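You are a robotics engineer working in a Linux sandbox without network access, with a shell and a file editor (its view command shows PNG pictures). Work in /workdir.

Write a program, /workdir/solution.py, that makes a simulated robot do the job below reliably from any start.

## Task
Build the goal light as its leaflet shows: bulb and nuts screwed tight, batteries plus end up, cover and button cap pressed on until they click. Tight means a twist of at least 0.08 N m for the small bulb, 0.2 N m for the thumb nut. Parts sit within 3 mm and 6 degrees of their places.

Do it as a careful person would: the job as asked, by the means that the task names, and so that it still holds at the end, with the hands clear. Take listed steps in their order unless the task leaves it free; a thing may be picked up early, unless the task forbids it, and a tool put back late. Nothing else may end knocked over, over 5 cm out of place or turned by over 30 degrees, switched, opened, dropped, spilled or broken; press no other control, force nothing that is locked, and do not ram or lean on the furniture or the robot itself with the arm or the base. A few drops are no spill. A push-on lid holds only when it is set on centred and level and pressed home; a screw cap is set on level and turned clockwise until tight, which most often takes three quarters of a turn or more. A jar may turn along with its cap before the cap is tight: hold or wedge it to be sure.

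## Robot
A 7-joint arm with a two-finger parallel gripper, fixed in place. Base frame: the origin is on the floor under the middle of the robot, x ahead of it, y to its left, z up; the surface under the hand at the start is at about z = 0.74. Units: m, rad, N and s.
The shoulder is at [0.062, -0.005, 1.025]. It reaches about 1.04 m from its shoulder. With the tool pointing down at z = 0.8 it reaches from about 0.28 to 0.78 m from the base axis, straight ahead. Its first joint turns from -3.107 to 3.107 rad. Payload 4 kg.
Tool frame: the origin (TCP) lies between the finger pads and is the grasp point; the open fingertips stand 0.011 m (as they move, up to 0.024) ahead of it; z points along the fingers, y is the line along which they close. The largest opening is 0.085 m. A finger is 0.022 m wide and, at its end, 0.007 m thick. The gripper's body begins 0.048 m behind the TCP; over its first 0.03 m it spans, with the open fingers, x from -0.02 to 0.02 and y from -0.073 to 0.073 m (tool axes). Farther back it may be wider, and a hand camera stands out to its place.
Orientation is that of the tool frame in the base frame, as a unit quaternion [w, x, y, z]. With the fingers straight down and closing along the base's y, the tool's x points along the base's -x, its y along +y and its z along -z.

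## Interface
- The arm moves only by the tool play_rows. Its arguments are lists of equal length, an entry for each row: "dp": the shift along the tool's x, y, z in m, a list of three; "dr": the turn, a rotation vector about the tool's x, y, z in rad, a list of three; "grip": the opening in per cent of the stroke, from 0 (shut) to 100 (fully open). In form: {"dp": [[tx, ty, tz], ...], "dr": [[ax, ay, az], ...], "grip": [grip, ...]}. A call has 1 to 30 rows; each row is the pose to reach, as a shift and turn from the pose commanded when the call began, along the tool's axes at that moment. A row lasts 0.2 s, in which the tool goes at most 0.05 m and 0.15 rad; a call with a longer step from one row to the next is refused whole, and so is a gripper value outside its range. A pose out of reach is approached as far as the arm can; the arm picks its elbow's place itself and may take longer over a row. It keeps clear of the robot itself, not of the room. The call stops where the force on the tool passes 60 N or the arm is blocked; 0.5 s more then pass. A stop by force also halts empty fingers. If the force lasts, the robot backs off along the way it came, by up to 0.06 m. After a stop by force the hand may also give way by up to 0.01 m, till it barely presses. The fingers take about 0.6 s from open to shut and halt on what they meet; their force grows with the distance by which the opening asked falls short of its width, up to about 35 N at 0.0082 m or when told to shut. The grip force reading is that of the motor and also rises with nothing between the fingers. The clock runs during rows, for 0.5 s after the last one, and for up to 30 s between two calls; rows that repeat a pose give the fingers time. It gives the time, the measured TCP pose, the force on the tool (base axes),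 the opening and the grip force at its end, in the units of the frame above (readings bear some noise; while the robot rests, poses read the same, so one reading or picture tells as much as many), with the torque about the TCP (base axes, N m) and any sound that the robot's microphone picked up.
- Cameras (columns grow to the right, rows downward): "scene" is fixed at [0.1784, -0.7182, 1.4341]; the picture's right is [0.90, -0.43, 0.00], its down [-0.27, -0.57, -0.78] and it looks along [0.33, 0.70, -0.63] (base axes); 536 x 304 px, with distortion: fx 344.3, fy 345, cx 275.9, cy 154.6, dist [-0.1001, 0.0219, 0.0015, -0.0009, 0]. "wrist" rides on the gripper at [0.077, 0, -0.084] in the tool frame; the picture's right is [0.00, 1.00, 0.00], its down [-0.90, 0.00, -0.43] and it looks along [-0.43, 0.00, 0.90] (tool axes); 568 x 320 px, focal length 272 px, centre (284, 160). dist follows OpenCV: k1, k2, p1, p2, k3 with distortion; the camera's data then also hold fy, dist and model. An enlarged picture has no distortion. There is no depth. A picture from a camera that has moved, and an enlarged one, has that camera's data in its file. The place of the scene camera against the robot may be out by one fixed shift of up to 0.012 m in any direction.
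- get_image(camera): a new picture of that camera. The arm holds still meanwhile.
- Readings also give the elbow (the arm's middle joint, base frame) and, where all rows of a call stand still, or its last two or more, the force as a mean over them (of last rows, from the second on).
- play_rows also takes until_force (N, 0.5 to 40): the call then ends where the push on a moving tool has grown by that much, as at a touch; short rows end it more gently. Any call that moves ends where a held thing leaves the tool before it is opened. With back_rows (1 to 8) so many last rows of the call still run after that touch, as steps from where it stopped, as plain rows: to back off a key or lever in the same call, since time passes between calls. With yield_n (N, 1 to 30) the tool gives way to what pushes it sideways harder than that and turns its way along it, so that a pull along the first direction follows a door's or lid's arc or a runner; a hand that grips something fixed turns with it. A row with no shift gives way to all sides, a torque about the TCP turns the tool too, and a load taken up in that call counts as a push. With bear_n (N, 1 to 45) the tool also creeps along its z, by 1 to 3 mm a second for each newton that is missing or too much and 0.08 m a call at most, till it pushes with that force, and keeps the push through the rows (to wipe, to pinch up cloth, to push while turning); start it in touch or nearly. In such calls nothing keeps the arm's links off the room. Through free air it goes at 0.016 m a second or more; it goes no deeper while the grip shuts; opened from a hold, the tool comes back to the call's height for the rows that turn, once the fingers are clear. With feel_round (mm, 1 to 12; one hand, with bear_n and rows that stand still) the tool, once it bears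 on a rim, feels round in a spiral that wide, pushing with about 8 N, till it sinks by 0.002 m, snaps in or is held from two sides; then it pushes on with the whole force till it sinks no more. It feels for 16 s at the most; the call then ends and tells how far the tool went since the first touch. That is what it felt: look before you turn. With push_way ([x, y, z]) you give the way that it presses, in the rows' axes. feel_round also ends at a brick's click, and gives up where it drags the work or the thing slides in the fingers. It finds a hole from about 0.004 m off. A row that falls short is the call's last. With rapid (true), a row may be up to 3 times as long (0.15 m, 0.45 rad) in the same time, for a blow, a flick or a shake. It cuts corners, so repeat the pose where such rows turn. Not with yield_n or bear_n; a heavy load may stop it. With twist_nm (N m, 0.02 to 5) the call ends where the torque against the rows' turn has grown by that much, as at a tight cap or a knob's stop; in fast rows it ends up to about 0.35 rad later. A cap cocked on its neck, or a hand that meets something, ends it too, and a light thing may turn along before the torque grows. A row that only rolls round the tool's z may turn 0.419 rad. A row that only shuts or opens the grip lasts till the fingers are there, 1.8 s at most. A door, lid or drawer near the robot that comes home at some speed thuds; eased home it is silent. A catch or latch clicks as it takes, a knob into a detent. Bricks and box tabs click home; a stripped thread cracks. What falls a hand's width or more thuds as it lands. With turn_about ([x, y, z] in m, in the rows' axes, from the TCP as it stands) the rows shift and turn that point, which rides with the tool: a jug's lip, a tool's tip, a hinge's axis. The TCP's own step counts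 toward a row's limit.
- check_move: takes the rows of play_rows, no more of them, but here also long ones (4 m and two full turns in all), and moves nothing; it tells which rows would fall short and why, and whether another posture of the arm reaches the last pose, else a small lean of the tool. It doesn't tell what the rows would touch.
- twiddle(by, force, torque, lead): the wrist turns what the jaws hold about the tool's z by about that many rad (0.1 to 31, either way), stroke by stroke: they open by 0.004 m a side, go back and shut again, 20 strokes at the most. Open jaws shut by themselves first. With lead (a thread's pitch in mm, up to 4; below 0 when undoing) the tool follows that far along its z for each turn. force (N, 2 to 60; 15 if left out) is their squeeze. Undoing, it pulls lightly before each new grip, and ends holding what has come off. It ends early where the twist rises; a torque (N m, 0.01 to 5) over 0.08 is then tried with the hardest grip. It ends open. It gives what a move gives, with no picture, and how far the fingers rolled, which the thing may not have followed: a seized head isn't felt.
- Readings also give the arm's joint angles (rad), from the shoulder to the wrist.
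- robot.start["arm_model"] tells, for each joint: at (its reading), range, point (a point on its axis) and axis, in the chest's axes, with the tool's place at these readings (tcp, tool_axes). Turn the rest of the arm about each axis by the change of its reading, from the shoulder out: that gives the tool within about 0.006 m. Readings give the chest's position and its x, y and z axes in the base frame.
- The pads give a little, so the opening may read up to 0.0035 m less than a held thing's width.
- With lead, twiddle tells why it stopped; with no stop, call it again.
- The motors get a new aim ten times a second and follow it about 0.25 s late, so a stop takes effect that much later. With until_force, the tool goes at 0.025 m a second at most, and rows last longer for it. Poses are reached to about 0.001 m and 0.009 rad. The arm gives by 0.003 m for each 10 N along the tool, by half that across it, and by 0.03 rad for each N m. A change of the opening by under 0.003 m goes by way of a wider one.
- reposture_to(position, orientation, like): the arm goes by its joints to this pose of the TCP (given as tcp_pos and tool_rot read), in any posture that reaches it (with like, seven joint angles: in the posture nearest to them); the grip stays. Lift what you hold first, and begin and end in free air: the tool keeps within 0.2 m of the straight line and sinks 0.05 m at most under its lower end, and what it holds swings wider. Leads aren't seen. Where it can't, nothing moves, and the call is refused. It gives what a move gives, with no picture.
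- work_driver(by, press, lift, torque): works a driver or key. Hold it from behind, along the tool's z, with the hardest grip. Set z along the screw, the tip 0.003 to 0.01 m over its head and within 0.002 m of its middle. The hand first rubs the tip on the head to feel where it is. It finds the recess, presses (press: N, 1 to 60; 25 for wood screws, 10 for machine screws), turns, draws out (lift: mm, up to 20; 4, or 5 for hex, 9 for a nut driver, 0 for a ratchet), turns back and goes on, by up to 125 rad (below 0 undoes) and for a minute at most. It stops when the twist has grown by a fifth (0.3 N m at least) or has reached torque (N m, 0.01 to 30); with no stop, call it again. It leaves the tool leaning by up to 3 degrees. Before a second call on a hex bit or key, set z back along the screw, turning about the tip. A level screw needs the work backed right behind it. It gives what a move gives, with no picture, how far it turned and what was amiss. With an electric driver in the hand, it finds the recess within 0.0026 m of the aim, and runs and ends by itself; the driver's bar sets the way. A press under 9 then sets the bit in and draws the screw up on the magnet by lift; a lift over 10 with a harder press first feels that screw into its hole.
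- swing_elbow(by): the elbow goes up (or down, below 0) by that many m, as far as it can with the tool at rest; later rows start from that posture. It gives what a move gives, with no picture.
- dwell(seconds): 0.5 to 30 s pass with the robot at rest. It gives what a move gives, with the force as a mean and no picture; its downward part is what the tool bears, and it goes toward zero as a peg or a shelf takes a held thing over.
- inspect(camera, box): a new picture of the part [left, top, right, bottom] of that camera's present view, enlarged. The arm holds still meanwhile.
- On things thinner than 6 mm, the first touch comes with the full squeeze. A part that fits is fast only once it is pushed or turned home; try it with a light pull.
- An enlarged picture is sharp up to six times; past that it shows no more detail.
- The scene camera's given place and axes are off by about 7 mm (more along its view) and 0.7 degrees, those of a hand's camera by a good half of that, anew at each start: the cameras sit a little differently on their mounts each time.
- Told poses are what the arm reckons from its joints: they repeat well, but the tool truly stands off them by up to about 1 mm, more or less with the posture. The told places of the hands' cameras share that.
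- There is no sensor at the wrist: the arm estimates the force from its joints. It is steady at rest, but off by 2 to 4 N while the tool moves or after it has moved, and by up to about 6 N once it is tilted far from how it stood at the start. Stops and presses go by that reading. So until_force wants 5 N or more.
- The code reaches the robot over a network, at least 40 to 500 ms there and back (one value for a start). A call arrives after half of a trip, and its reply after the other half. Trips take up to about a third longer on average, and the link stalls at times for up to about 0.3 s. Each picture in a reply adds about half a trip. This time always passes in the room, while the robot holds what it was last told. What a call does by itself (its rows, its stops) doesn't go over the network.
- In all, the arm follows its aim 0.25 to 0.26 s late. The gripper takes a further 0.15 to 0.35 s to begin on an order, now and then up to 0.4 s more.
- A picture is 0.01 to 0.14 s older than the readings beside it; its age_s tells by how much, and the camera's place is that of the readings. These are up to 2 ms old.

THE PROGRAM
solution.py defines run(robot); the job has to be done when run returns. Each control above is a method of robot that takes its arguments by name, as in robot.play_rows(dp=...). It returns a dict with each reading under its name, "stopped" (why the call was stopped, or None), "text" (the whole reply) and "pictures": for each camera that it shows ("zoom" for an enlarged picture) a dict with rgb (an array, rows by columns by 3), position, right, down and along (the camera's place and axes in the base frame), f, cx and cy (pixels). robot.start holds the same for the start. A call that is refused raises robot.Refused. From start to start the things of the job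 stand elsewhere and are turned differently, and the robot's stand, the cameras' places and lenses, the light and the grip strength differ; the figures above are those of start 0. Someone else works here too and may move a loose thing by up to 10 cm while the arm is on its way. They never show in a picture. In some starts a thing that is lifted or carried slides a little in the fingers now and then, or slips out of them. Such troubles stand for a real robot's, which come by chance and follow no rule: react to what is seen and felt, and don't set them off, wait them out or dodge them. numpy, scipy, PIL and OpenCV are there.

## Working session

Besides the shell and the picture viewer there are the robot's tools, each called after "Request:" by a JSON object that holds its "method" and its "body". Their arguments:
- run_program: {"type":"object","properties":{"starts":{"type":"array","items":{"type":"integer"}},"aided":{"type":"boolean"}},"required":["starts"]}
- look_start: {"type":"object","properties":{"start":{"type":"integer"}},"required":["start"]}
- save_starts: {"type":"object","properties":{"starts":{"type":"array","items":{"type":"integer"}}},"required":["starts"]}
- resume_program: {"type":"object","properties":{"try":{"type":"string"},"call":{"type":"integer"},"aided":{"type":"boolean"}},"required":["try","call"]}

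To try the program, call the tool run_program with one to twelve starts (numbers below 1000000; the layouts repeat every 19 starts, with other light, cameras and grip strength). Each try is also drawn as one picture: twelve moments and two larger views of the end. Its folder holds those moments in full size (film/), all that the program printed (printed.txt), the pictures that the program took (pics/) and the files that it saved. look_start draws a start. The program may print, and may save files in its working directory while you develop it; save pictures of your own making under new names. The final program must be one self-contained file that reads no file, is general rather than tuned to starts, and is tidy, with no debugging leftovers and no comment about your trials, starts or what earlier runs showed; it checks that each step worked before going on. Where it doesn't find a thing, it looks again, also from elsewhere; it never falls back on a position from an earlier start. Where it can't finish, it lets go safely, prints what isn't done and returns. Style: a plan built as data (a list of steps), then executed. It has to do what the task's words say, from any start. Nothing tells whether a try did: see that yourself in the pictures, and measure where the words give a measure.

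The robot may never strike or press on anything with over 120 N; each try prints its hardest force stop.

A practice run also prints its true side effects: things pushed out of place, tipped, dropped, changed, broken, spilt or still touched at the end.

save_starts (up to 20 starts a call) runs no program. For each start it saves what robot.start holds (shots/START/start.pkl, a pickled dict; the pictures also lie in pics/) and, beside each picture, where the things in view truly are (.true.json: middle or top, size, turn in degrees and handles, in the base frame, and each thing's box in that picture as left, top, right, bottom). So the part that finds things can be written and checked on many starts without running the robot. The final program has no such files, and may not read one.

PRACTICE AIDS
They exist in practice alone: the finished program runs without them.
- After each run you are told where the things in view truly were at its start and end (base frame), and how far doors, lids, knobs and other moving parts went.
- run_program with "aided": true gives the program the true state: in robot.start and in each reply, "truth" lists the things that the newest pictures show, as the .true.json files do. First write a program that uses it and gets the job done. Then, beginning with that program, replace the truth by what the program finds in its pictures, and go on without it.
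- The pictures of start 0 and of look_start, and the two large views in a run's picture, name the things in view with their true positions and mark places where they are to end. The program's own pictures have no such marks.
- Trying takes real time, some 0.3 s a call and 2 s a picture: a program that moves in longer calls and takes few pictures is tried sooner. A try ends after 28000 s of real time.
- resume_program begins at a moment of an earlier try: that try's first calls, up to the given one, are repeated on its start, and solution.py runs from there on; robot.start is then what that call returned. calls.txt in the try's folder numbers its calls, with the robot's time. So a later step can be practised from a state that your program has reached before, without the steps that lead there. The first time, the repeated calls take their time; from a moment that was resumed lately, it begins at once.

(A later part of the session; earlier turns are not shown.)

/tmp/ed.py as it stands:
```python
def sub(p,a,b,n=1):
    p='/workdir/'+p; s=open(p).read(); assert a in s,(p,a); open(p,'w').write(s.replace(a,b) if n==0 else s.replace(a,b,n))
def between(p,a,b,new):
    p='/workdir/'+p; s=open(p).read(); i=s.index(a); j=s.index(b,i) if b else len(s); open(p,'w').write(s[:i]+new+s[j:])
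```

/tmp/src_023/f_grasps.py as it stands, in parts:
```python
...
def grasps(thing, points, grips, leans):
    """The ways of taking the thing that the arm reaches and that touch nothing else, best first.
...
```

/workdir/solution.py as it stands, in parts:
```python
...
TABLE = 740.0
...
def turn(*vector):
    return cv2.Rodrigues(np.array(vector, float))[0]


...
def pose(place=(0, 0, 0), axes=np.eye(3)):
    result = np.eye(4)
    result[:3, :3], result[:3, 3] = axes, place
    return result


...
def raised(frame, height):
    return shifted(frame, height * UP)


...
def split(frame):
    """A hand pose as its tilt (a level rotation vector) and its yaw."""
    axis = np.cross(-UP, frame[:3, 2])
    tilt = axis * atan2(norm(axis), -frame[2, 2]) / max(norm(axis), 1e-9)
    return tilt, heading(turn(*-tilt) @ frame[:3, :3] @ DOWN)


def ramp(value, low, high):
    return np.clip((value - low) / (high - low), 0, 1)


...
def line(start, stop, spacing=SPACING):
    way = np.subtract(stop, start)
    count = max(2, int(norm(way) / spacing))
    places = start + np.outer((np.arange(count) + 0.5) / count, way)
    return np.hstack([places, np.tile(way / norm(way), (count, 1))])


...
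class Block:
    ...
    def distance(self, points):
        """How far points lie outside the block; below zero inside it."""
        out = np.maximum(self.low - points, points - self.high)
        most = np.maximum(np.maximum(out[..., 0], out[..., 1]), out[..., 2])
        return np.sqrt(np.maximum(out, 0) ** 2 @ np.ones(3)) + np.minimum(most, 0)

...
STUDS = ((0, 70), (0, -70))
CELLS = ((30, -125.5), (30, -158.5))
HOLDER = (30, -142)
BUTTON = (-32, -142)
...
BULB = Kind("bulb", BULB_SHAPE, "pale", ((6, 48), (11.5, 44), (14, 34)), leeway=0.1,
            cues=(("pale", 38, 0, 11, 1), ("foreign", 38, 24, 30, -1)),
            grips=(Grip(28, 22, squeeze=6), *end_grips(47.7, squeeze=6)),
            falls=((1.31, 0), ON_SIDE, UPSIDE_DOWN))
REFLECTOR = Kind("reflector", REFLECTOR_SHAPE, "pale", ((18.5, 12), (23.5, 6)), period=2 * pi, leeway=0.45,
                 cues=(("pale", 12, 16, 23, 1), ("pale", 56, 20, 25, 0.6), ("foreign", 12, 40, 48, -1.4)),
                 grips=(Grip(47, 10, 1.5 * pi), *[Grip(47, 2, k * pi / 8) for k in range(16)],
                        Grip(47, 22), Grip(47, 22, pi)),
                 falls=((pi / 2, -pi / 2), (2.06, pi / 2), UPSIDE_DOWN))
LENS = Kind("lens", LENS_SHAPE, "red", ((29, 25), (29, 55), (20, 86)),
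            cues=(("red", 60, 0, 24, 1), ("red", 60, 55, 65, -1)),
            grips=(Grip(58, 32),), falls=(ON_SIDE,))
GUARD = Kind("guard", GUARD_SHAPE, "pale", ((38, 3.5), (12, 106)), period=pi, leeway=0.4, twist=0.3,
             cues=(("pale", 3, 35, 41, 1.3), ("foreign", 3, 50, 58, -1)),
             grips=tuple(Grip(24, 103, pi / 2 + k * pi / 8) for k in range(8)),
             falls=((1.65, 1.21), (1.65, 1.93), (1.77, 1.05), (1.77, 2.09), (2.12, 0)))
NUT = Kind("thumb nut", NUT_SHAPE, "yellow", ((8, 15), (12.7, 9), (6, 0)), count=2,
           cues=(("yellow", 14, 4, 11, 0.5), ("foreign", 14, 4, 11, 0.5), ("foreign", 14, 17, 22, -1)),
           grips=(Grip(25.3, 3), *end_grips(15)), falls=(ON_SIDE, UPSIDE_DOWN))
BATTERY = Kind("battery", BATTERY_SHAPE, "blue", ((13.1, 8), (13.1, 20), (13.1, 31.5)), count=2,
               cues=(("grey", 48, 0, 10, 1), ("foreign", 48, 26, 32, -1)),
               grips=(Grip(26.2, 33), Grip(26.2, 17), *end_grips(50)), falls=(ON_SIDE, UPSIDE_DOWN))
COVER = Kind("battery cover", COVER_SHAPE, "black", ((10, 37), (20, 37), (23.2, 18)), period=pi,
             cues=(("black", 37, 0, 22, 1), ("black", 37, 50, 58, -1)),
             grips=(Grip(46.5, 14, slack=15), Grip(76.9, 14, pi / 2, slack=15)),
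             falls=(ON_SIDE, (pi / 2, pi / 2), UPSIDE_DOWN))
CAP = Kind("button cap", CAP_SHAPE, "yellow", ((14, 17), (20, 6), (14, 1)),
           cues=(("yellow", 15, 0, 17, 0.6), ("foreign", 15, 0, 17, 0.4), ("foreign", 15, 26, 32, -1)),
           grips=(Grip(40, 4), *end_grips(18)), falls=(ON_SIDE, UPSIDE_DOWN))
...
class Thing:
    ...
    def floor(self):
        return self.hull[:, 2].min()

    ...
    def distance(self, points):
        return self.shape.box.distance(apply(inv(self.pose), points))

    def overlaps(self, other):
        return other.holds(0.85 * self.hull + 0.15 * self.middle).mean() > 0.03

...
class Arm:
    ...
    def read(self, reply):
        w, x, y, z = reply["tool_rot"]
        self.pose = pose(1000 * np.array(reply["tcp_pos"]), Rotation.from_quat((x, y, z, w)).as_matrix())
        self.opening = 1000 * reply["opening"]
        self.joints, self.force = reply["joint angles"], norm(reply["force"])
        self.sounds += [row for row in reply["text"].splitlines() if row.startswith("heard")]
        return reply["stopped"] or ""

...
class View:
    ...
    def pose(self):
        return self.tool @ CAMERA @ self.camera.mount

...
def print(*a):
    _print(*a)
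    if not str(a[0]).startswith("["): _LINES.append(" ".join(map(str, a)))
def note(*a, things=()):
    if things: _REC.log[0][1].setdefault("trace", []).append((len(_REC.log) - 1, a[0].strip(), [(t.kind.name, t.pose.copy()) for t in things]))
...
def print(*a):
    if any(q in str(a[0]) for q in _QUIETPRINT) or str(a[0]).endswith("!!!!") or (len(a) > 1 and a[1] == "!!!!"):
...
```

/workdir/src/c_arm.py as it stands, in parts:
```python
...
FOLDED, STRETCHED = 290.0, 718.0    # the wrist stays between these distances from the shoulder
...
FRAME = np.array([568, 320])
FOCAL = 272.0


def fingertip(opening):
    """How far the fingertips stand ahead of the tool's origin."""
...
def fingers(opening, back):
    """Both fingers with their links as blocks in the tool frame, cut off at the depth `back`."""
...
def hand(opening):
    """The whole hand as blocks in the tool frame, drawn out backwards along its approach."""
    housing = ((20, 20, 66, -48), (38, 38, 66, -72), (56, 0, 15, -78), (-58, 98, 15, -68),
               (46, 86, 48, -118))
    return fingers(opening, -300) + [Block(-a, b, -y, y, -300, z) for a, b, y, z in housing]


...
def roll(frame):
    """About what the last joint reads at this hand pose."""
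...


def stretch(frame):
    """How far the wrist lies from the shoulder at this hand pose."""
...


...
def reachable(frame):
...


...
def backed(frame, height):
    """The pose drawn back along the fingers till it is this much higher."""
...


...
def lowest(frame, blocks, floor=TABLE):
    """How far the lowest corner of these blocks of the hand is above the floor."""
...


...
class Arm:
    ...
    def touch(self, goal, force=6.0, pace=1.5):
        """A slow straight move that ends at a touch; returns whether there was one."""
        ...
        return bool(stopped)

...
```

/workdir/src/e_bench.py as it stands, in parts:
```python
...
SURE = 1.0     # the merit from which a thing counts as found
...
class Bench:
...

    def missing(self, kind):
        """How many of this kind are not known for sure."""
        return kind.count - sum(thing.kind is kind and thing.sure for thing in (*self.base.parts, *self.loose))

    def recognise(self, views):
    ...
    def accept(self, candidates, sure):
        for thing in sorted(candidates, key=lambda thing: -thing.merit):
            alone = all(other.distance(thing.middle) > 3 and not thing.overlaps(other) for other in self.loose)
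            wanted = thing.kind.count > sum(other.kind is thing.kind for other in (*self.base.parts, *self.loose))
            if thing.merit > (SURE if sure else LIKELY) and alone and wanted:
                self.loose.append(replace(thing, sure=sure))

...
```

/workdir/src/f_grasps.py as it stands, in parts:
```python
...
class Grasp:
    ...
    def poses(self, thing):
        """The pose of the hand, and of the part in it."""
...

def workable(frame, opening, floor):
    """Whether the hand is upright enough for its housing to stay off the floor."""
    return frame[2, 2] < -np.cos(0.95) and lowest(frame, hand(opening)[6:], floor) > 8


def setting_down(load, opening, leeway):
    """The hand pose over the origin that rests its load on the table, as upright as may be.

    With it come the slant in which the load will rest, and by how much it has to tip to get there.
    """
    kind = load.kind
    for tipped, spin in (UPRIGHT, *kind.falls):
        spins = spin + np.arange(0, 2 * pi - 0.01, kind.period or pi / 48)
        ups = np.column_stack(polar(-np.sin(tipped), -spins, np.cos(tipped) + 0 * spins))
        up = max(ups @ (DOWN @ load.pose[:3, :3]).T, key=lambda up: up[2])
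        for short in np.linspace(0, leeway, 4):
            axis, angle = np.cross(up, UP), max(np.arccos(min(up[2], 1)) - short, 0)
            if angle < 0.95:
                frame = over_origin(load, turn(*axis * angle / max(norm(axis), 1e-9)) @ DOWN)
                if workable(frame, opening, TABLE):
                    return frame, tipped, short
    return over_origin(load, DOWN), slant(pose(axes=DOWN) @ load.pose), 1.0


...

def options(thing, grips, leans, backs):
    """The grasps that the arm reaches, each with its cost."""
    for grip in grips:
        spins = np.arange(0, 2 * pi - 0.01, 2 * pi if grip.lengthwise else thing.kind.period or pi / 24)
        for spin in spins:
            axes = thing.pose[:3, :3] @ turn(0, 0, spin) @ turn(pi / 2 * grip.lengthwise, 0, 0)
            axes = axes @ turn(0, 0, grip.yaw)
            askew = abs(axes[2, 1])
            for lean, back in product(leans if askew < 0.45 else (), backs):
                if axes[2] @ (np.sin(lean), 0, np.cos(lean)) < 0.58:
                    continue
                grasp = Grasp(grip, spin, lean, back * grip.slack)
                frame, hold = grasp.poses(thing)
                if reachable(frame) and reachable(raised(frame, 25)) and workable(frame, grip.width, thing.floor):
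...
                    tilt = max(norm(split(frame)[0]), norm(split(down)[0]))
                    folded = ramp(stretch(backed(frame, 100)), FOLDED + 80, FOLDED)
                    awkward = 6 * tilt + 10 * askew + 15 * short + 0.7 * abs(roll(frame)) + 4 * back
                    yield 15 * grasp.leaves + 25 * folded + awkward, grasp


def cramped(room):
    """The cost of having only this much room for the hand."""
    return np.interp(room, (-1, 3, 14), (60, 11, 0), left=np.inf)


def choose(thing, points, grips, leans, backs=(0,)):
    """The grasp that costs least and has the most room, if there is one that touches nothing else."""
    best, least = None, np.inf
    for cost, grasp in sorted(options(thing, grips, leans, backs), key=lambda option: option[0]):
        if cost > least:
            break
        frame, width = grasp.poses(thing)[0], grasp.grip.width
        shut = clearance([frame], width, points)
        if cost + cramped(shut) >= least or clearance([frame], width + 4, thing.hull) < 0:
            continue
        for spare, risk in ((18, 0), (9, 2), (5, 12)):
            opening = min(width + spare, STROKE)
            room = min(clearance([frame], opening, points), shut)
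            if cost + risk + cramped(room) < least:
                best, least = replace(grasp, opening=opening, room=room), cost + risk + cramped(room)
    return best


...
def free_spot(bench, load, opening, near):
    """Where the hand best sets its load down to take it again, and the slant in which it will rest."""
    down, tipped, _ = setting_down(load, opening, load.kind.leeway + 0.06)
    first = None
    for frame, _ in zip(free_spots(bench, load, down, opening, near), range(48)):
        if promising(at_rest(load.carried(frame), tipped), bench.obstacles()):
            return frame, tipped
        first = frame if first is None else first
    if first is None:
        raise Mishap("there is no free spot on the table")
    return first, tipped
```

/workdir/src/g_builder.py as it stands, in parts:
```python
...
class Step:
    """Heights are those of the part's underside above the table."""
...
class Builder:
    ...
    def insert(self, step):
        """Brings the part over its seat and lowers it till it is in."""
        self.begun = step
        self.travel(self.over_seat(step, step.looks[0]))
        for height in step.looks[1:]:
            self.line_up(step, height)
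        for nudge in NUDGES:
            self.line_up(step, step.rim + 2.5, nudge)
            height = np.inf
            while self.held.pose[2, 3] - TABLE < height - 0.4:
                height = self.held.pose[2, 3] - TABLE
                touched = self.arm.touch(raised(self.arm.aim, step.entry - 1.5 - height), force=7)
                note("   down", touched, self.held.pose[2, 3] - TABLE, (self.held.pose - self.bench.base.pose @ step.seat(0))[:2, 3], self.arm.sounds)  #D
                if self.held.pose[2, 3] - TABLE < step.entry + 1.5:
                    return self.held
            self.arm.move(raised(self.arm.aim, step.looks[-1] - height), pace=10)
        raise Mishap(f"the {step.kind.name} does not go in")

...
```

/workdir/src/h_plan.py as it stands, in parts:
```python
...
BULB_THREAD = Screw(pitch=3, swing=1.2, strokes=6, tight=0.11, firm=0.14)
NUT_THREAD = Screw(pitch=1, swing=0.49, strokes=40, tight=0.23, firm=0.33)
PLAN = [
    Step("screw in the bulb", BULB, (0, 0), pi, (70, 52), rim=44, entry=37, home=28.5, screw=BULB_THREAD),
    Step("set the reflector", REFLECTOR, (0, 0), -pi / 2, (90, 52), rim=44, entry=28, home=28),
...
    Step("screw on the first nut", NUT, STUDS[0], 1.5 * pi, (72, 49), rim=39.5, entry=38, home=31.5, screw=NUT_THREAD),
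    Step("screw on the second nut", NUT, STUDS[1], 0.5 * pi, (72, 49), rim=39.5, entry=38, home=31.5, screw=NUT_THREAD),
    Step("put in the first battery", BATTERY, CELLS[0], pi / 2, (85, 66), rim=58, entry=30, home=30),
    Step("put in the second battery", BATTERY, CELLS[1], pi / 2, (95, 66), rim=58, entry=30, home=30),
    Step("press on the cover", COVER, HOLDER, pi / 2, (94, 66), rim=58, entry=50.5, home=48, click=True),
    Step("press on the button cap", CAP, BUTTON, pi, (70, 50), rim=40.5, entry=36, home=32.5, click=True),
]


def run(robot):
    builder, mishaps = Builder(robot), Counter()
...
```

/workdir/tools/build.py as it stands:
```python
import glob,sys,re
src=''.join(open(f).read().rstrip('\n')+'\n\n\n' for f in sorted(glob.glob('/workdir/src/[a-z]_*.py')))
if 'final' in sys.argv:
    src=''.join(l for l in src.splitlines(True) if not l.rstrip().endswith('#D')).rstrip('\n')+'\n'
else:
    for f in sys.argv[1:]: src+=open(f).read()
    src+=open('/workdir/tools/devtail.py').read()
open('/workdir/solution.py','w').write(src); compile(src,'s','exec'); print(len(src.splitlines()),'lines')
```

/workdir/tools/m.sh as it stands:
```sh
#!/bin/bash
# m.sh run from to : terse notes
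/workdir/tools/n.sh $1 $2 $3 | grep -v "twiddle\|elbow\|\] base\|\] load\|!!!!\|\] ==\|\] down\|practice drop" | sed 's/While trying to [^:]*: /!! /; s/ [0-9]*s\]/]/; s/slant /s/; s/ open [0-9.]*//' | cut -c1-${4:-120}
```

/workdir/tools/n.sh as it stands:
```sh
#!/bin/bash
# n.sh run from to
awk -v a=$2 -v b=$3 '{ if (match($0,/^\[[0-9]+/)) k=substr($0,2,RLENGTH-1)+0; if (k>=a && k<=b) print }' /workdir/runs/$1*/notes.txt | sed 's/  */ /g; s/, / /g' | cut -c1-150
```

```bash
cd /workdir && tools/m.sh 028_start46 0 290 160; echo; tools/m.sh 028_start47 0 470 160
```

```text
[27] calibrated True [570.12 136.03] [1.21 -1.48 9.87]
[27] found n cap:1.45 rest:1.42 lens:1.40 b nut:1.35 cover:1.28 ector:1.28 b nut:1.21 bulb:1.19 guard:1.13 ttery:1.08 ttery:1.07
[27] take bulb s0.0 tilt 0.0 roll -0.03 w 28 back 0.0 room 13.96 leaves 0 direct
[30] confirm bulb [474.16 185.76] 0.71 0.85
[33] confirm bulb [473.99 185.63] 0.72 0.22
[36] closed 27.7 [-0.29 -0.33 -0.3]
[39] DROP at [556.7 142.7 855.1] []
[54] found n cap:1.47 lens:1.43 rest:1.41 b nut:1.37 cover:1.34 ector:1.28 b nut:1.25 ttery:1.12 guard:1.08 ttery:1.03 bulb:1.11?P
[57] seat 0.14 [0.3 0.1 -0.7 1.2 -2.2 -0.1] | 0.62 [-9.7 1.8 -7.3 4.7 3.5 -0.0] 0.5099999904632568
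[66] identify bulb [522.8 160.99 791.85] 1.35/s0.00/z28 0.82/s1.57/z28 0.81/s1.57/z28 0.78/s1.31/z28 | 1.36/s0.01/z29 1.36/s0.01/z29 0.89/s1.62/z
[66] take bulb s0.0 tilt 0.0 roll -0.07 w 28 back 0.0 room 15.0 leaves 0 direct
[69] confirm bulb [522.65 161.07] 0.7 0.19
[72] confirm bulb [522.81 160.75] 0.69 0.36
[75] closed 27.7 [-0.21 0.05 0.8]
[103] seat 0.59 [-0.0 0.1 0.8 0.5 0.1 0.0] | 0.59 [-0.0 0.1 0.9 0.6 0.0 -0.1] 0.8899999856948853
[103] take reflector s0.0 tilt 0.0 roll 0.88 w 47 back 0.0 room 40.0 leaves 0 direct
[106] confirm reflector [404.77 265.72] 0.74 0.73
[109] confirm reflector [404.74 265.85] 0.71 0.16
[112] closed 46.8 [0.16 0.45 0.0]
[115] DROP at [519.5 175.4 872.7] ['heard: thud']
[130] found n cap:1.47 lens:1.47 rest:1.44 b nut:1.34 cover:1.32 b nut:1.29 ttery:1.11 guard:1.11 ttery:1.09 ector:1.18?L2.1
[133] seat 0.25 [0.0 0.0 12.2 0.9 -1.1 -112.7] | 0.39 [1.4 14.3 19.4 4.0 -0.1 -6.7] 0.03999999910593033
[142] identify reflector [386.69 176.4 753.22] 1.22/s2.06/z0 0.84/s1.57/z0 0.83/s2.06/z0 0.75/s0.00/z0 | 1.24/s2.07/z0 1.24/s2.07/z0 0.87/s1.55/z
[142] take reflector s2.06 tilt 0.04 roll -0.1 w 47 back 0.0 room 40.0 leaves 2.06 
[145] confirm reflector [409.52 186.18] 0.68 0.43
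[148] confirm reflector [409.32 186.13] 0.72 0.25
[151] closed 46.8 [-0.16 -0.57 0.03]
[157] put down [438.65 186.13 766.29] 2.06 739.92
[166] identify reflector [414.53 185.67 753.22] 1.25/s2.06/z0 1.25/s2.06/z0 0.91/s1.57/z0 0.86/s1.57/z0 | 1.26/s2.06/z0 1.26/s2.06/z0 1.26/s2.06/
[166] take reflector s2.06 tilt 0.85 roll 2.6 w 47 back 0.0 room 40.0 leaves 0 
[169] confirm reflector [439.48 185.33] 0.55 0.37
[172] confirm reflector [439.32 185.36] 0.52 0.16
[175] closed 46.4 [-0.25 0.31 0.25]
[182] put down [407.66 192.81 747.44] 0.34 739.68
[191] identify reflector [407.03 189.29 768.0] 1.37/s0.00/z0 1.21/s0.00/z0 0.86/s3.14/z0 0.82/s3.14/z0 | 1.38/s0.01/z0 1.38/s0.01/z0 1.38/s0.01/z
[191] take reflector s0.0 tilt 0.0 roll 1.51 w 47 back 0.0 room 40.0 leaves 0 direct
[195] confirm reflector [406.87 189.39] 0.75 0.23
[198] confirm reflector [406.86 189.39] 0.72 0.08
[201] closed 46.8 [0.24 0.51 0.4]
[217] seat 0.77 [-0.8 1.4 0.3 0.9 -0.1 -0.6] | 0.77 [-0.8 1.4 0.4 0.9 -0.1 -0.6] 0.6200000047683716
[217] take lens s0.0 tilt 0.0 roll -0.57 w 58 back 0.0 room 17.64 leaves 0 direct
[220] confirm lens [700.19 297.78] 0.83 0.81
[223] confirm lens [700.51 297.96] 0.85 0.37
[226] closed 57.6 [-0.31 0.14 0.2]
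[229] DROP at [595.0 168.6 901.9] ['heard: thud thud']
[246] found rest:1.49 n cap:1.46 b nut:1.35 b nut:1.34 cover:1.26 guard:1.13 ttery:1.12 ttery:1.11 lens:1.38?L1.6
[249] seat 0.35 [-1.3 -0.7 1.0 -0.5 2.5 0.0] | 0.48 [-5.0 1.3 8.3 0.3 -0.8 -0.0] 0.0
[259] identify lens [956.41 360.19 768.97] 1.44/s1.57/z0 1.14/s1.57/z0 0.86/s0.00/z0 | 1.45/s1.57/z1 1.45/s1.57/z1 1.17/s1.60/z1 1.02/s0.18/z8
[262] seat 0.78 [-0.8 1.2 0.2 0.8 -0.0 -0.8] | 0.78 [-0.8 1.2 0.3 0.9 -0.0 -0.8] 0.7200000286102295
!! there is no way to take hold of the lens.
[276] found rest:1.47 n cap:1.47 b nut:1.34 cover:1.32 b nut:1.20 ttery:1.13 guard:1.12 ttery:1.07
[286] identify lens [955.13 360.53 769.91] 0.92/s1.57/z0 0.88/s0.00/z0 0.79/s1.57/z0 | 0.78/s1.16/z0 1.45/s1.57/z1 1.02/s0.19/z9 0.93/s1.53/z0
!! there is no way to take hold of the lens.

[27] calibrated True [570.86 34.38] [1.06 -1.28 -0.71]
[27] found n cap:1.47 rest:1.42 cover:1.38 b nut:1.34 b nut:1.34 lens:1.33 bulb:1.30 ector:1.22 ttery:1.20 ttery:1.14 guard:1.12
[27] take bulb s0.0 tilt 0.0 roll 2.74 w 28 back 0.0 room 4.25 leaves 0 direct
[30] confirm bulb [672.69 6.5] 0.7 0.58
[33] confirm bulb [672.62 6.17] 0.73 0.34
[36] closed 27.5 [0.38 -0.17 -0.0]
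[39] DROP at [585.9 30.7 939.8] ['heard: thud']
[54] found rest:1.50 n cap:1.47 lens:1.40 b nut:1.39 cover:1.39 b nut:1.31 ector:1.25 ttery:1.22 guard:1.19 ttery:1.18 bulb:1.27?L1.6
[57] seat 0.14 [0.0 -0.0 -2.0 -0.0 -0.4 -0.0] | 0.44 [-6.2 -1.4 3.1 -4.5 -3.9 -0.0] 0.49000000953674316
[66] identify bulb [706.29 3.58 753.97] 1.31/s1.57/z0 1.04/s1.57/z0 1.02/s1.31/z0 1.00/s1.31/z0 | 1.31/s1.57/z0 1.31/s1.57/z0 1.31/s1.57/z0 1.31/
[66] take bulb s1.57 tilt 0.67 roll -0.14 w 28 back 0.0 room 17.25 leaves 0 
[69] confirm bulb [729.95 1.29] 0.69 0.98
[72] confirm bulb [729.71 2.29] 0.68 1.03
[75] closed 27.5 [0.1 -0.25 0.3]
[81] put down [414.72 -121.09 740.06] 0.06 739.69
[81] take bulb s0.0 tilt 0.0 roll -0.06 w 28 back 0.0 room 40.0 leaves 0 direct
[85] confirm bulb [414.71 -122.26] 0.74 1.16
[88] confirm bulb [414.54 -121.65] 0.75 0.63
[91] closed 27.5 [-0.34 -0.15 0.1]
[119] seat 0.63 [0.2 -0.0 0.4 0.4 -0.3 0.0] | 0.63 [0.2 -0.0 0.5 0.4 -0.4 0.0] 0.8799999952316284
[119] take reflector s0.0 tilt 0.0 roll -1.65 w 47 back 0.0 room 40.0 leaves 0 direct
[122] confirm reflector [398.48 161.18] 0.74 0.83
[125] confirm reflector [398.14 161.36] 0.72 0.42
[128] closed 46.8 [-0.34 0.04 -0.2]
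[131] DROP at [571.4 34.7 873.1] []
[146] found rest:1.49 n cap:1.47 lens:1.41 b nut:1.39 b nut:1.38 cover:1.36 ttery:1.24 ttery:1.15 guard:1.15 ector:0.97?L1.6
[149] seat 0.28 [-0.8 2.0 15.4 4.2 -4.2 203.6] | 0.42 [0.4 15.8 24.9 2.3 -0.2 4.9] 0.20000000298023224
[158] identify reflector [421.24 171.33 763.52] 0.99/s1.57/z0 0.81/s1.57/z0 0.74/s2.06/z0 0.73/s2.06/z0 | 1.24/s1.57/z0 1.24/s1.57/z0 0.88/s1.57/
[158] take reflector s1.57 tilt 0.39 roll -0.12 w 47 back 0.0 room 40.0 leaves 0 
[161] confirm reflector [447.37 180.63] 0.67 1.22
[164] confirm reflector [447.33 180.78] 0.66 0.23
[167] closed 46.4 [0.23 -0.35 0.31]
[173] put down [396.47 181.08 751.13] 0.51 739.64
[182] identify reflector [392.93 191.95 768.0] 1.34/s0.00/z0 1.05/s0.00/z0 0.91/s3.14/z0 0.87/s3.14/z0 | 1.36/s0.01/z0 1.36/s0.01/z0 1.36/s0.01/z
[182] take reflector s0.0 tilt 0.0 roll -0.79 w 47 back 0.0 room 40.0 leaves 0 direct
[186] confirm reflector [392.55 191.82] 0.75 0.39
[189] confirm reflector [392.35 191.97] 0.74 0.28
[192] closed 46.8 [0.05 -0.27 0.1]
[209] seat 0.73 [0.3 1.0 -0.1 1.0 -0.3 -0.3] | 0.74 [0.3 1.1 0.0 1.0 -0.2 -0.4] 0.5799999833106995
[209] take lens s0.0 tilt 0.3 roll -0.75 w 58 back 0.0 room 16.81 leaves 0 
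[212] confirm lens [786.66 270.01] 0.76 0.31
[215] confirm lens [786.74 270.26] 0.78 0.26
[218] closed 58.0 [-0.13 -0.35 -0.09]
[224] put down [648.06 204.15 740.06] 0.0 739.93
[224] take lens s0.0 tilt 0.0 roll 0.06 w 58 back 0.0 room 36.48 leaves 0 direct
[227] confirm lens [648.26 203.89] 0.86 0.33
[230] confirm lens [648.29 204.11] 0.86 0.21
[233] closed 58.0 [0.01 0.09 -0.3]
[249] seat 0.89 [0.6 0.1 1.3 0.2 -1.2 0.0] | 0.89 [0.6 0.1 1.4 0.1 -1.3 0.0] 0.6899999976158142
[249] take guard s0.0 tilt 0.0 roll 1.03 w 24 back 0.0 room 40.0 leaves 0 direct
[252] confirm guard [541.44 301.02] 0.68 0.29
[255] confirm guard [541.36 301.07] 0.66 0.17
[258] closed 23.9 [-0.66 0.43 -0.11]
[261] DROP at [569.2 54.6 1012.1] []
[276] found n cap:1.47 cover:1.38 b nut:1.36 b nut:1.36 rest:1.29 ttery:1.29 ttery:1.22 guard:0.86?L1.6
[279] seat 0.2 [-0.1 0.4 -0.1 0.1 -0.2 -155.8] | 0.1 [3.6 9.6 -2.0 -2.1 -0.2 -1.0] 0.0
[288] identify guard [636.73 195.28 779.89] 0.91/s1.65/z0 0.76/s1.65/z0 0.73/s1.77/z0 0.73/s1.77/z0 | 1.14/s1.61/z0 1.14/s1.61/z0 1.14/s1.61/z0 1
[291] seat 0.89 [0.6 -0.3 1.3 0.2 -0.5 0.0] | 0.89 [0.7 -0.2 1.2 0.3 -0.4 0.0] 0.6700000166893005
[291] take guard s1.61 tilt 0.45 roll 0.75 w 24 back 0.0 room 40.0 leaves 0 
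[294] confirm guard [613.43 140.78] 0.63 1.11
[297] confirm guard [613.86 140.85] 0.62 0.5
[300] closed 23.9 [-0.02 0.62 -0.5]
[306] put down [599.67 281.54 749.66] 0.31 736.78
[317] identify guard [596.93 272.37 798.5] 1.24/s0.00/z0 0.71/s1.77/z0 0.71/s1.77/z0 0.69/s1.65/z0 | 1.23/s0.00/z0 1.23/s0.00/z0 0.74/s1.76/z11 0
[317] take guard s0.0 tilt 0.0 roll 0.41 w 24 back 0.0 room 40.0 leaves 0 direct
[320] confirm guard [596.96 272.32] 0.65 0.27
[323] confirm guard [596.9 272.41] 0.65 0.16
[326] closed 23.9 [-0.1 -0.21 -0.01]
[345] seat 0.65 [-0.8 -0.2 -0.2 -0.5 0.2 -0.6] | 0.66 [-0.8 -0.2 -0.2 -0.5 0.2 -0.6] 0.8600000143051147
[345] take thumb nut s0.0 tilt 0.0 roll -0.05 w 25.3 back 0.0 room 24.82 leaves 0 direct
[348] confirm thumb nut [496.18 -222.81] 0.74 0.75
[351] confirm thumb nut [495.92 -222.48] 0.77 0.42
[354] closed 25.9 [-0.32 0.18 -0.21]
[357] DROP at [522.1 -106.9 934.4] ['heard: thud']
[372] found rest:1.47 n cap:1.46 cover:1.38 b nut:1.36 ttery:1.21 ttery:1.15
[375] seat -0.06 [-0.0 -0.0 -0.3 0.7 -0.6 0.0] | 0.18 [7.5 5.5 2.0 -1.7 -1.3 -0.1] 0.0
[386] identify thumb nut [564.3 108.55 785.88] 0.27/s3.14/z40 0.24/s1.57/z40 0.22/s0.00/z40 0.20/s1.57/z40 | -0.30/s0.20/z14 -0.45/s2.86/z17 0.38
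[390] identify thumb nut [542.93 -596.74 752.62] 0.38/s1.57/z0 0.18/s1.57/z0 0.10/s0.00/z0 0.07/s3.14/z0 | 0.09/s0.26/z12 0.44/s1.60/z27 0.20/s1.
[395] identify thumb nut [556.82 794.02 747.5] 0.65/s0.00/z0 0.63/s3.14/z0 0.45/s1.57/z0 0.37/s1.57/z0 | 0.69/s0.41/z6 0.71/s0.73/z16 0.63/s2.56/
[395] take thumb nut s0.0 tilt 0.0 roll 0.08 w 25.3 back 0.0 room 14.14 leaves 0 direct
[398] confirm thumb nut [570.63 -258.5] 0.77 0.6
[401] confirm thumb nut [570.26 -258.02] 0.75 0.62
[404] closed 25.6 [0.34 0.52 -0.21]
[418] seat 0.69 [-0.3 -0.1 -0.6 0.1 0.4 -0.0] | 0.69 [-1.3 0.0 0.9 2.7 0.0 -0.0] 0.6399999856948853
[428] identify thumb nut [592.2 -248.95 747.5] 0.25/s3.14/z0 0.22/s1.57/z0 0.22/s1.57/z0 0.20/s0.00/z0 | 0.15/s0.89/z0 0.24/s2.80/z0 0.20/s1.69/z
[438] identify thumb nut [531.91 -463.55 747.5] 0.35/s0.00/z0 0.34/s3.14/z0 0.29/s1.57/z0 0.28/s1.57/z0 | 0.29/s0.31/z0 0.28/s0.36/z0 0.36/s2.91/
!! no thumb nut is to be seen.
[452] found n cap:1.47 rest:1.44 cover:1.37 ttery:1.25 ttery:1.16
[460] identify thumb nut [533.31 -592.08 755.5] 0.29/s1.57/z0 0.23/s1.57/z0 0.13/s0.00/z0 0.11/s3.14/z0 | 0.02/s1.01/z0 0.16/s1.58/z0 0.22/s1.58
[469] identify thumb nut [323.86 739.46 752.62] 0.82/s1.57/z0 0.66/s1.57/z0 0.54/s0.00/z0 0.46/s3.14/z0 | 0.63/s0.58/z0 0.77/s1.62/z4 0.74/s1.45
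[469] identify thumb nut [830.91 78.74 747.5] 0.13/s0.00/z0 0.13/s1.57/z0 0.13/s1.57/z0 0.13/s3.14/z0 | 0.13/s0.00/z0 0.13/s0.00/z0 0.13/s1.57/z
!! no thumb nut is to be seen.
```

```bash
cd /workdir && cp -r src /tmp/src_028 && python3 tools/build.py final && awk 'length>110{print FILENAME": "FNR": "length": "$0}' solution.py; python3 -m pyflakes solution.py 2>&1 | head; python3 - <<'E'
import re,ast
s=open('/workdir/solution.py').read()
names=set()
for n in ast.walk(ast.parse(s)):
    if isinstance(n,(ast.FunctionDef,ast.ClassDef)): names.add(n.name)
    if isinstance(n,ast.Name) and isinstance(n.ctx,ast.Store): names.add(n.id)
    if isinstance(n,ast.arg): names.add(n.arg)
    if isinstance(n,ast.alias): names.add(n.asname or n.name)
    if isinstance(n,ast.Attribute) and isinstance(n.ctx,ast.Store): names.add(n.attr)
print([n for n in names if len(re.findall(r'\b'+re.escape(n)+r'\b',s))<2])
E
```

```text
1745 lines
solution.py: 1018: 111:         return kind.count - sum(thing.kind is kind and thing.sure for thing in (*self.base.parts, *self.loose))
solution.py: 1083: 111:             alone = all(other.distance(thing.middle) > 3 and not thing.overlaps(other) for other in self.loose)
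solution.py: 1084: 114:             wanted = thing.kind.count > sum(other.kind is thing.kind for other in (*self.base.parts, *self.loose))
solution.py: 1209: 114:                 if reachable(frame) and reachable(raised(frame, 25)) and workable(frame, grip.width, thing.floor):
solution.py: 1210: 116:                     down, grasp.leaves, short = setting_down(Thing(thing.kind, hold), grip.width, thing.kind.leeway)
solution.py: 1716: 119:     Step("screw on the first nut", NUT, STUDS[0], 1.5 * pi, (72, 49), rim=39.5, entry=38, home=31.5, screw=NUT_THREAD),
solution.py: 1717: 120:     Step("screw on the second nut", NUT, STUDS[1], 0.5 * pi, (72, 49), rim=39.5, entry=38, home=31.5, screw=NUT_THREAD),
python3.13: No module named pyflakes
['touched', 'run']
```

```bash
cd /workdir && cat > /tmp/e.py <<'E'
from ed import *
sub('src/e_bench.py','''    def missing(self, kind):
        """How many of this kind are not known for sure."""
        return kind.count - sum(thing.kind is kind and thing.sure for thing in (*self.base.parts, *self.loose))
''','''    def of_kind(self, kind):
        return [thing for thing in (*self.base.parts, *self.loose) if thing.kind is kind]

    def missing(self, kind):
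        """How many of this kind are not known for sure."""
        return kind.count - sum(thing.sure for thing in self.of_kind(kind))
''')
between('src/e_bench.py','            alone = all(','            if thing.merit > (SURE','''            alone = not any(other.distance(thing.middle) < 3 or thing.overlaps(other) for other in self.loose)
            wanted = thing.kind.count > len(self.of_kind(thing.kind))
''')
between('src/f_grasps.py','def options(','def cramped(','''def grasps(thing, grips, leans, backs):
    """The grasps that come from above, with the fingers closing along a roughly level line."""
    for grip in grips:
        for spin in np.arange(0, 2 * pi - 0.01, 2 * pi if grip.lengthwise else thing.kind.period or pi / 24):
            axes = thing.pose[:3, :3] @ turn(0, 0, spin) @ turn(pi / 2 * grip.lengthwise, 0, 0)
            up = axes[2] @ turn(0, 0, grip.yaw)
            for lean, back in product(leans if abs(up[1]) < 0.45 else (), backs):
                if up @ (np.sin(lean), 0, np.cos(lean)) > 0.58:
                    yield Grasp(grip, spin, lean, back * grip.slack)


def costed(thing, candidates):
    """Those of the grasps that the arm reaches, each with its cost."""
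    for grasp in candidates:
        (frame, hold), width = grasp.poses(thing), grasp.grip.width
        if reachable(frame) and reachable(raised(frame, 25)) and workable(frame, width, thing.floor):
            down, grasp.leaves, short = setting_down(Thing(thing.kind, hold), width, thing.kind.leeway)
            tilt = max(norm(split(frame)[0]), norm(split(down)[0]))
            folded = ramp(stretch(backed(frame, 100)), FOLDED + 80, FOLDED)
            awkward = 6 * tilt + 10 * abs(frame[2, 1]) + 15 * short + 0.7 * abs(roll(frame))
            yield 15 * grasp.leaves + 25 * folded + awkward + 4 * bool(grasp.back), grasp


''')
sub('src/f_grasps.py','''    best, least = None, np.inf
    for cost, grasp in sorted(options(thing, grips, leans, backs), key=lambda option: option[0]):''','''    best, least, options = None, np.inf, costed(thing, grasps(thing, grips, leans, backs))
    for cost, grasp in sorted(options, key=lambda option: option[0]):''')
between('src/h_plan.py','PLAN = [','\n\ndef run','''PLAN = [
    Step("screw in the bulb", BULB, (0, 0), pi, (70, 52), rim=44, entry=37, home=28.5, screw=BULB_THREAD),
    Step("set the reflector", REFLECTOR, (0, 0), -pi / 2, (90, 52), rim=44, entry=28, home=28),
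    Step("set the lens", LENS, (0, 0), pi, (98, 44), rim=35, entry=28, home=28, covers=True),
    Step("set the guard", GUARD, (0, 0), pi / 2, (134, 48), rim=39.5, entry=28, home=28, covers=True),
    Step("screw on the first nut", NUT, STUDS[0], 1.5 * pi, (72, 49), rim=39.5, entry=38, home=31.5,
         screw=NUT_THREAD),
    Step("screw on the second nut", NUT, STUDS[1], 0.5 * pi, (72, 49), rim=39.5, entry=38, home=31.5,
         screw=NUT_THREAD),
    Step("put in the first battery", BATTERY, CELLS[0], pi / 2, (85, 66), rim=58, entry=30, home=30),
    Step("put in the second battery", BATTERY, CELLS[1], pi / 2, (95, 66), rim=58, entry=30, home=30),
    Step("press on the cover", COVER, HOLDER, pi / 2, (94, 66), rim=58, entry=50.5, home=48, click=True),
    Step("press on the button cap", CAP, BUTTON, pi, (70, 50), rim=40.5, entry=36, home=32.5, click=True),
]
''')
sub('src/g_builder.py','''                touched = self.arm.touch(raised(self.arm.aim, step.entry - 1.5 - height), force=7)
                note("   down", touched, ''','''                self.arm.touch(raised(self.arm.aim, step.entry - 1.5 - height), force=7)
                note("   down", ''')
sub('src/f_grasps.py','''def workable(frame, opening, floor):
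    """Whether the hand is upright enough for its housing to stay off the floor."""
    return frame[2, 2] < -np.cos(0.95) and lowest(frame, hand(opening)[6:], floor) > 8
''','''def workable(frame, floor):
    """Whether the hand is upright enough for its housing to stay off the floor."""
    return frame[2, 2] < -np.cos(0.95) and lowest(frame, HOUSING, floor) > 8
''')
sub('src/f_grasps.py','def setting_down(load, opening, leeway):','def setting_down(load, leeway):')
sub('src/f_grasps.py','workable(frame, opening, TABLE)','workable(frame, TABLE)')
sub('src/f_grasps.py','(frame, hold), width = grasp.poses(thing), grasp.grip.width','frame, hold = grasp.poses(thing)')
sub('src/f_grasps.py','workable(frame, width, thing.floor)','workable(frame, thing.floor)')
sub('src/f_grasps.py','Thing(thing.kind, hold), width, thing','Thing(thing.kind, hold), thing')
sub('src/f_grasps.py','setting_down(load, opening, load.kind','setting_down(load, load.kind')
sub('src/c_arm.py','''    housing = ((20, 20, 66, -48), (38, 38, 66, -72), (56, 0, 15, -78), (-58, 98, 15, -68),
               (46, 86, 48, -118))
    return fingers(opening, -300) + [Block(-a, b, -y, y, -300, z) for a, b, y, z in housing]
''','''    return fingers(opening, -300) + HOUSING
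''')
sub('src/c_arm.py','''FOCAL = 272.0
''','''FOCAL = 272.0
HOUSING = [Block(x0, x1, -y, y, -300, z) for x0, x1, y, z in (
    (-20, 20, 66, -48), (-38, 38, 66, -72), (-56, 0, 15, -78), (58, 98, 15, -68), (-46, 86, 48, -118))]
''')
E
tools/py /tmp/e.py; python3 tools/build.py final; awk 'length>110{print FNR": "length": "$0}' solution.py; cat /tmp/g2.py | head -30; tools/py /tmp/g.py 2>&1 | tail -32 | cut -c1-150
```

```text
1752 lines
exec(open('/tmp/g.py').read().split("if __name__")[0])
from collections import Counter
rng=np.random.default_rng(int(sys.argv[1]))
for K in LOOSE_KINDS[1:]:
    b=bench0(); k=[s.kind for s in PLAN].index(K)+(K.count-1)
    b.base.parts=tuple(Thing(s.kind,s.seat(s.home)) for s in PLAN[:k])
    H=b.base.hull; H=H[H[:,2]>TABLE+1]
    for fall in (UPRIGHT,*K.falls):
        C=Counter(); t0=time.time(); bad=[]
        for i in range(8):
            a=rng.uniform(0,2*pi); h=rng.uniform(0,2*pi); c=b.base.middle[:2]+(0,rng.uniform(-120,120))
            for d in np.arange(240,40,-1.0):
                t=Thing(K,resting(K,(*(c+d*np.array([np.cos(a),np.sin(a)])),TABLE),[h],fall)[0])
                Q=t.hull; Q=Q[Q[:,2]<TABLE+28]
                if BASE_SHAPE.solids[0].distance(apply(inv(b.base.pose),Q*(1,1,0)+(0,0,TABLE+10))).min()<1: break
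            P=b.obstacles(t); g=seat_grasp(t,P) or carrying_grasp(t,P)
            r='NOWAY' if not g else 'direct' if g.direct else 'tight' if g.room<2 else 'right' if g.leaves<slant(t.pose)-.4 else 'carry'
            C[r]+=1
            if not g: bad.append(np.r_[t.middle[:2]-b.base.pose[:2,3],h].round(1).tolist())
        print(K.name,np.round(fall,2),dict(C),bad,round(time.time()-t0))
lens | [1.57 0.  ] | d tilt0.77/0.80 r40 o18 b0 f27 ->0.00 | ok | 0.4
battery cover | [1.57 0.  ] | d tilt0.77/0.80 r40 o18 b0 f9 ->0.00 | ok | 0.1
battery cover | [1.57 1.57] | d tilt0.87/0.70 r24 o8 b0 f9 ->0.00 | ok | 0.1
battery cover | [3.14 0.  ] | d tilt0.64/0.93 r40 o8 b0 f10 ->1.57 | d tilt0.67/0.90 r40 o8 b0 f8 ->0.00 | ok | 0.2
button cap | [1.57 0.  ] | d tilt0.87/0.70 r20 o18 b0 f2 ->0.00 | ok | 0.4
button cap | [3.14 0.  ] | d tilt0.74/0.83 r40 o18 b0 f6 ->1.57 | d tilt0.77/0.80 r28 o18 b0 f2 ->0.00 | ok | 1.8
guard | [1.65 1.21] | d tilt0.65/0.85 r22 o18 b0 f103 ->0.15 | ok | 0.2
guard | [1.65 1.93] | d tilt0.65/0.85 r24 o18 b0 f103 ->0.15 | ok | 0.2
guard | [1.77 1.05] | d tilt0.78/0.85 r15 o18 b0 f103 ->0.15 | ok | 0.1
guard | [1.77 2.09] | d tilt0.81/0.85 r14 o18 b0 f105 ->0.15 | ok | 0.1
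guard | [2.12 0.  ] | d tilt0.82/0.84 r3 o18 b5 f125 ->0.46 | ok | 0.2
reflector | [ 1.57 -1.57] | d tilt0.87/0.70 r33 o18 b0 f2 ->0.00 | ok | 0.2
reflector | [2.06 1.57] | d tilt0.86/0.69 r35 o18 b0 f7 ->0.51 | ok | 0.2
reflector | [3.14 0.  ] | d tilt0.64/0.93 r40 o18 b0 f10 ->1.57 | d tilt0.77/0.80 r35 o18 b0 f5 ->0.00 | ok | 0.7
thumb nut | [1.57 0.  ] | d tilt0.87/0.70 r16 o18 b0 f2 ->0.00 | ok | 0.4
thumb nut | [3.14 0.  ] | d tilt0.74/0.83 r40 o18 b0 f-1 ->1.57 | d tilt0.67/0.90 r32 o18 b0 f2 ->0.00 | ok | 1.7
battery | [1.57 0.  ] | d tilt0.77/0.80 r30 o18 b0 f12 ->0.00 | ok | 0.6
battery | [3.14 0.  ] | d tilt0.74/0.83 r40 o18 b0 f-0 ->1.57 | d tilt0.67/0.90 r40 o18 b0 f27 ->0.00 | ok | 3.2
bulb | [1.31 0.  ] | d tilt0.61/0.70 r40 o18 b0 f17 ->0.00 | ok | 0.4
bulb | [1.57 0.  ] | d tilt0.77/0.80 r26 o18 b0 f17 ->0.00 | ok | 0.4
bulb | [3.14 0.  ] | d tilt0.74/0.93 r40 o18 b0 f1 ->1.47 | d tilt0.61/0.70 r38 o18 b0 f17 ->0.00 | ok | 1.8
```

```bash
cd /workdir && python3 tools/build.py
```

```text
1834 lines
```

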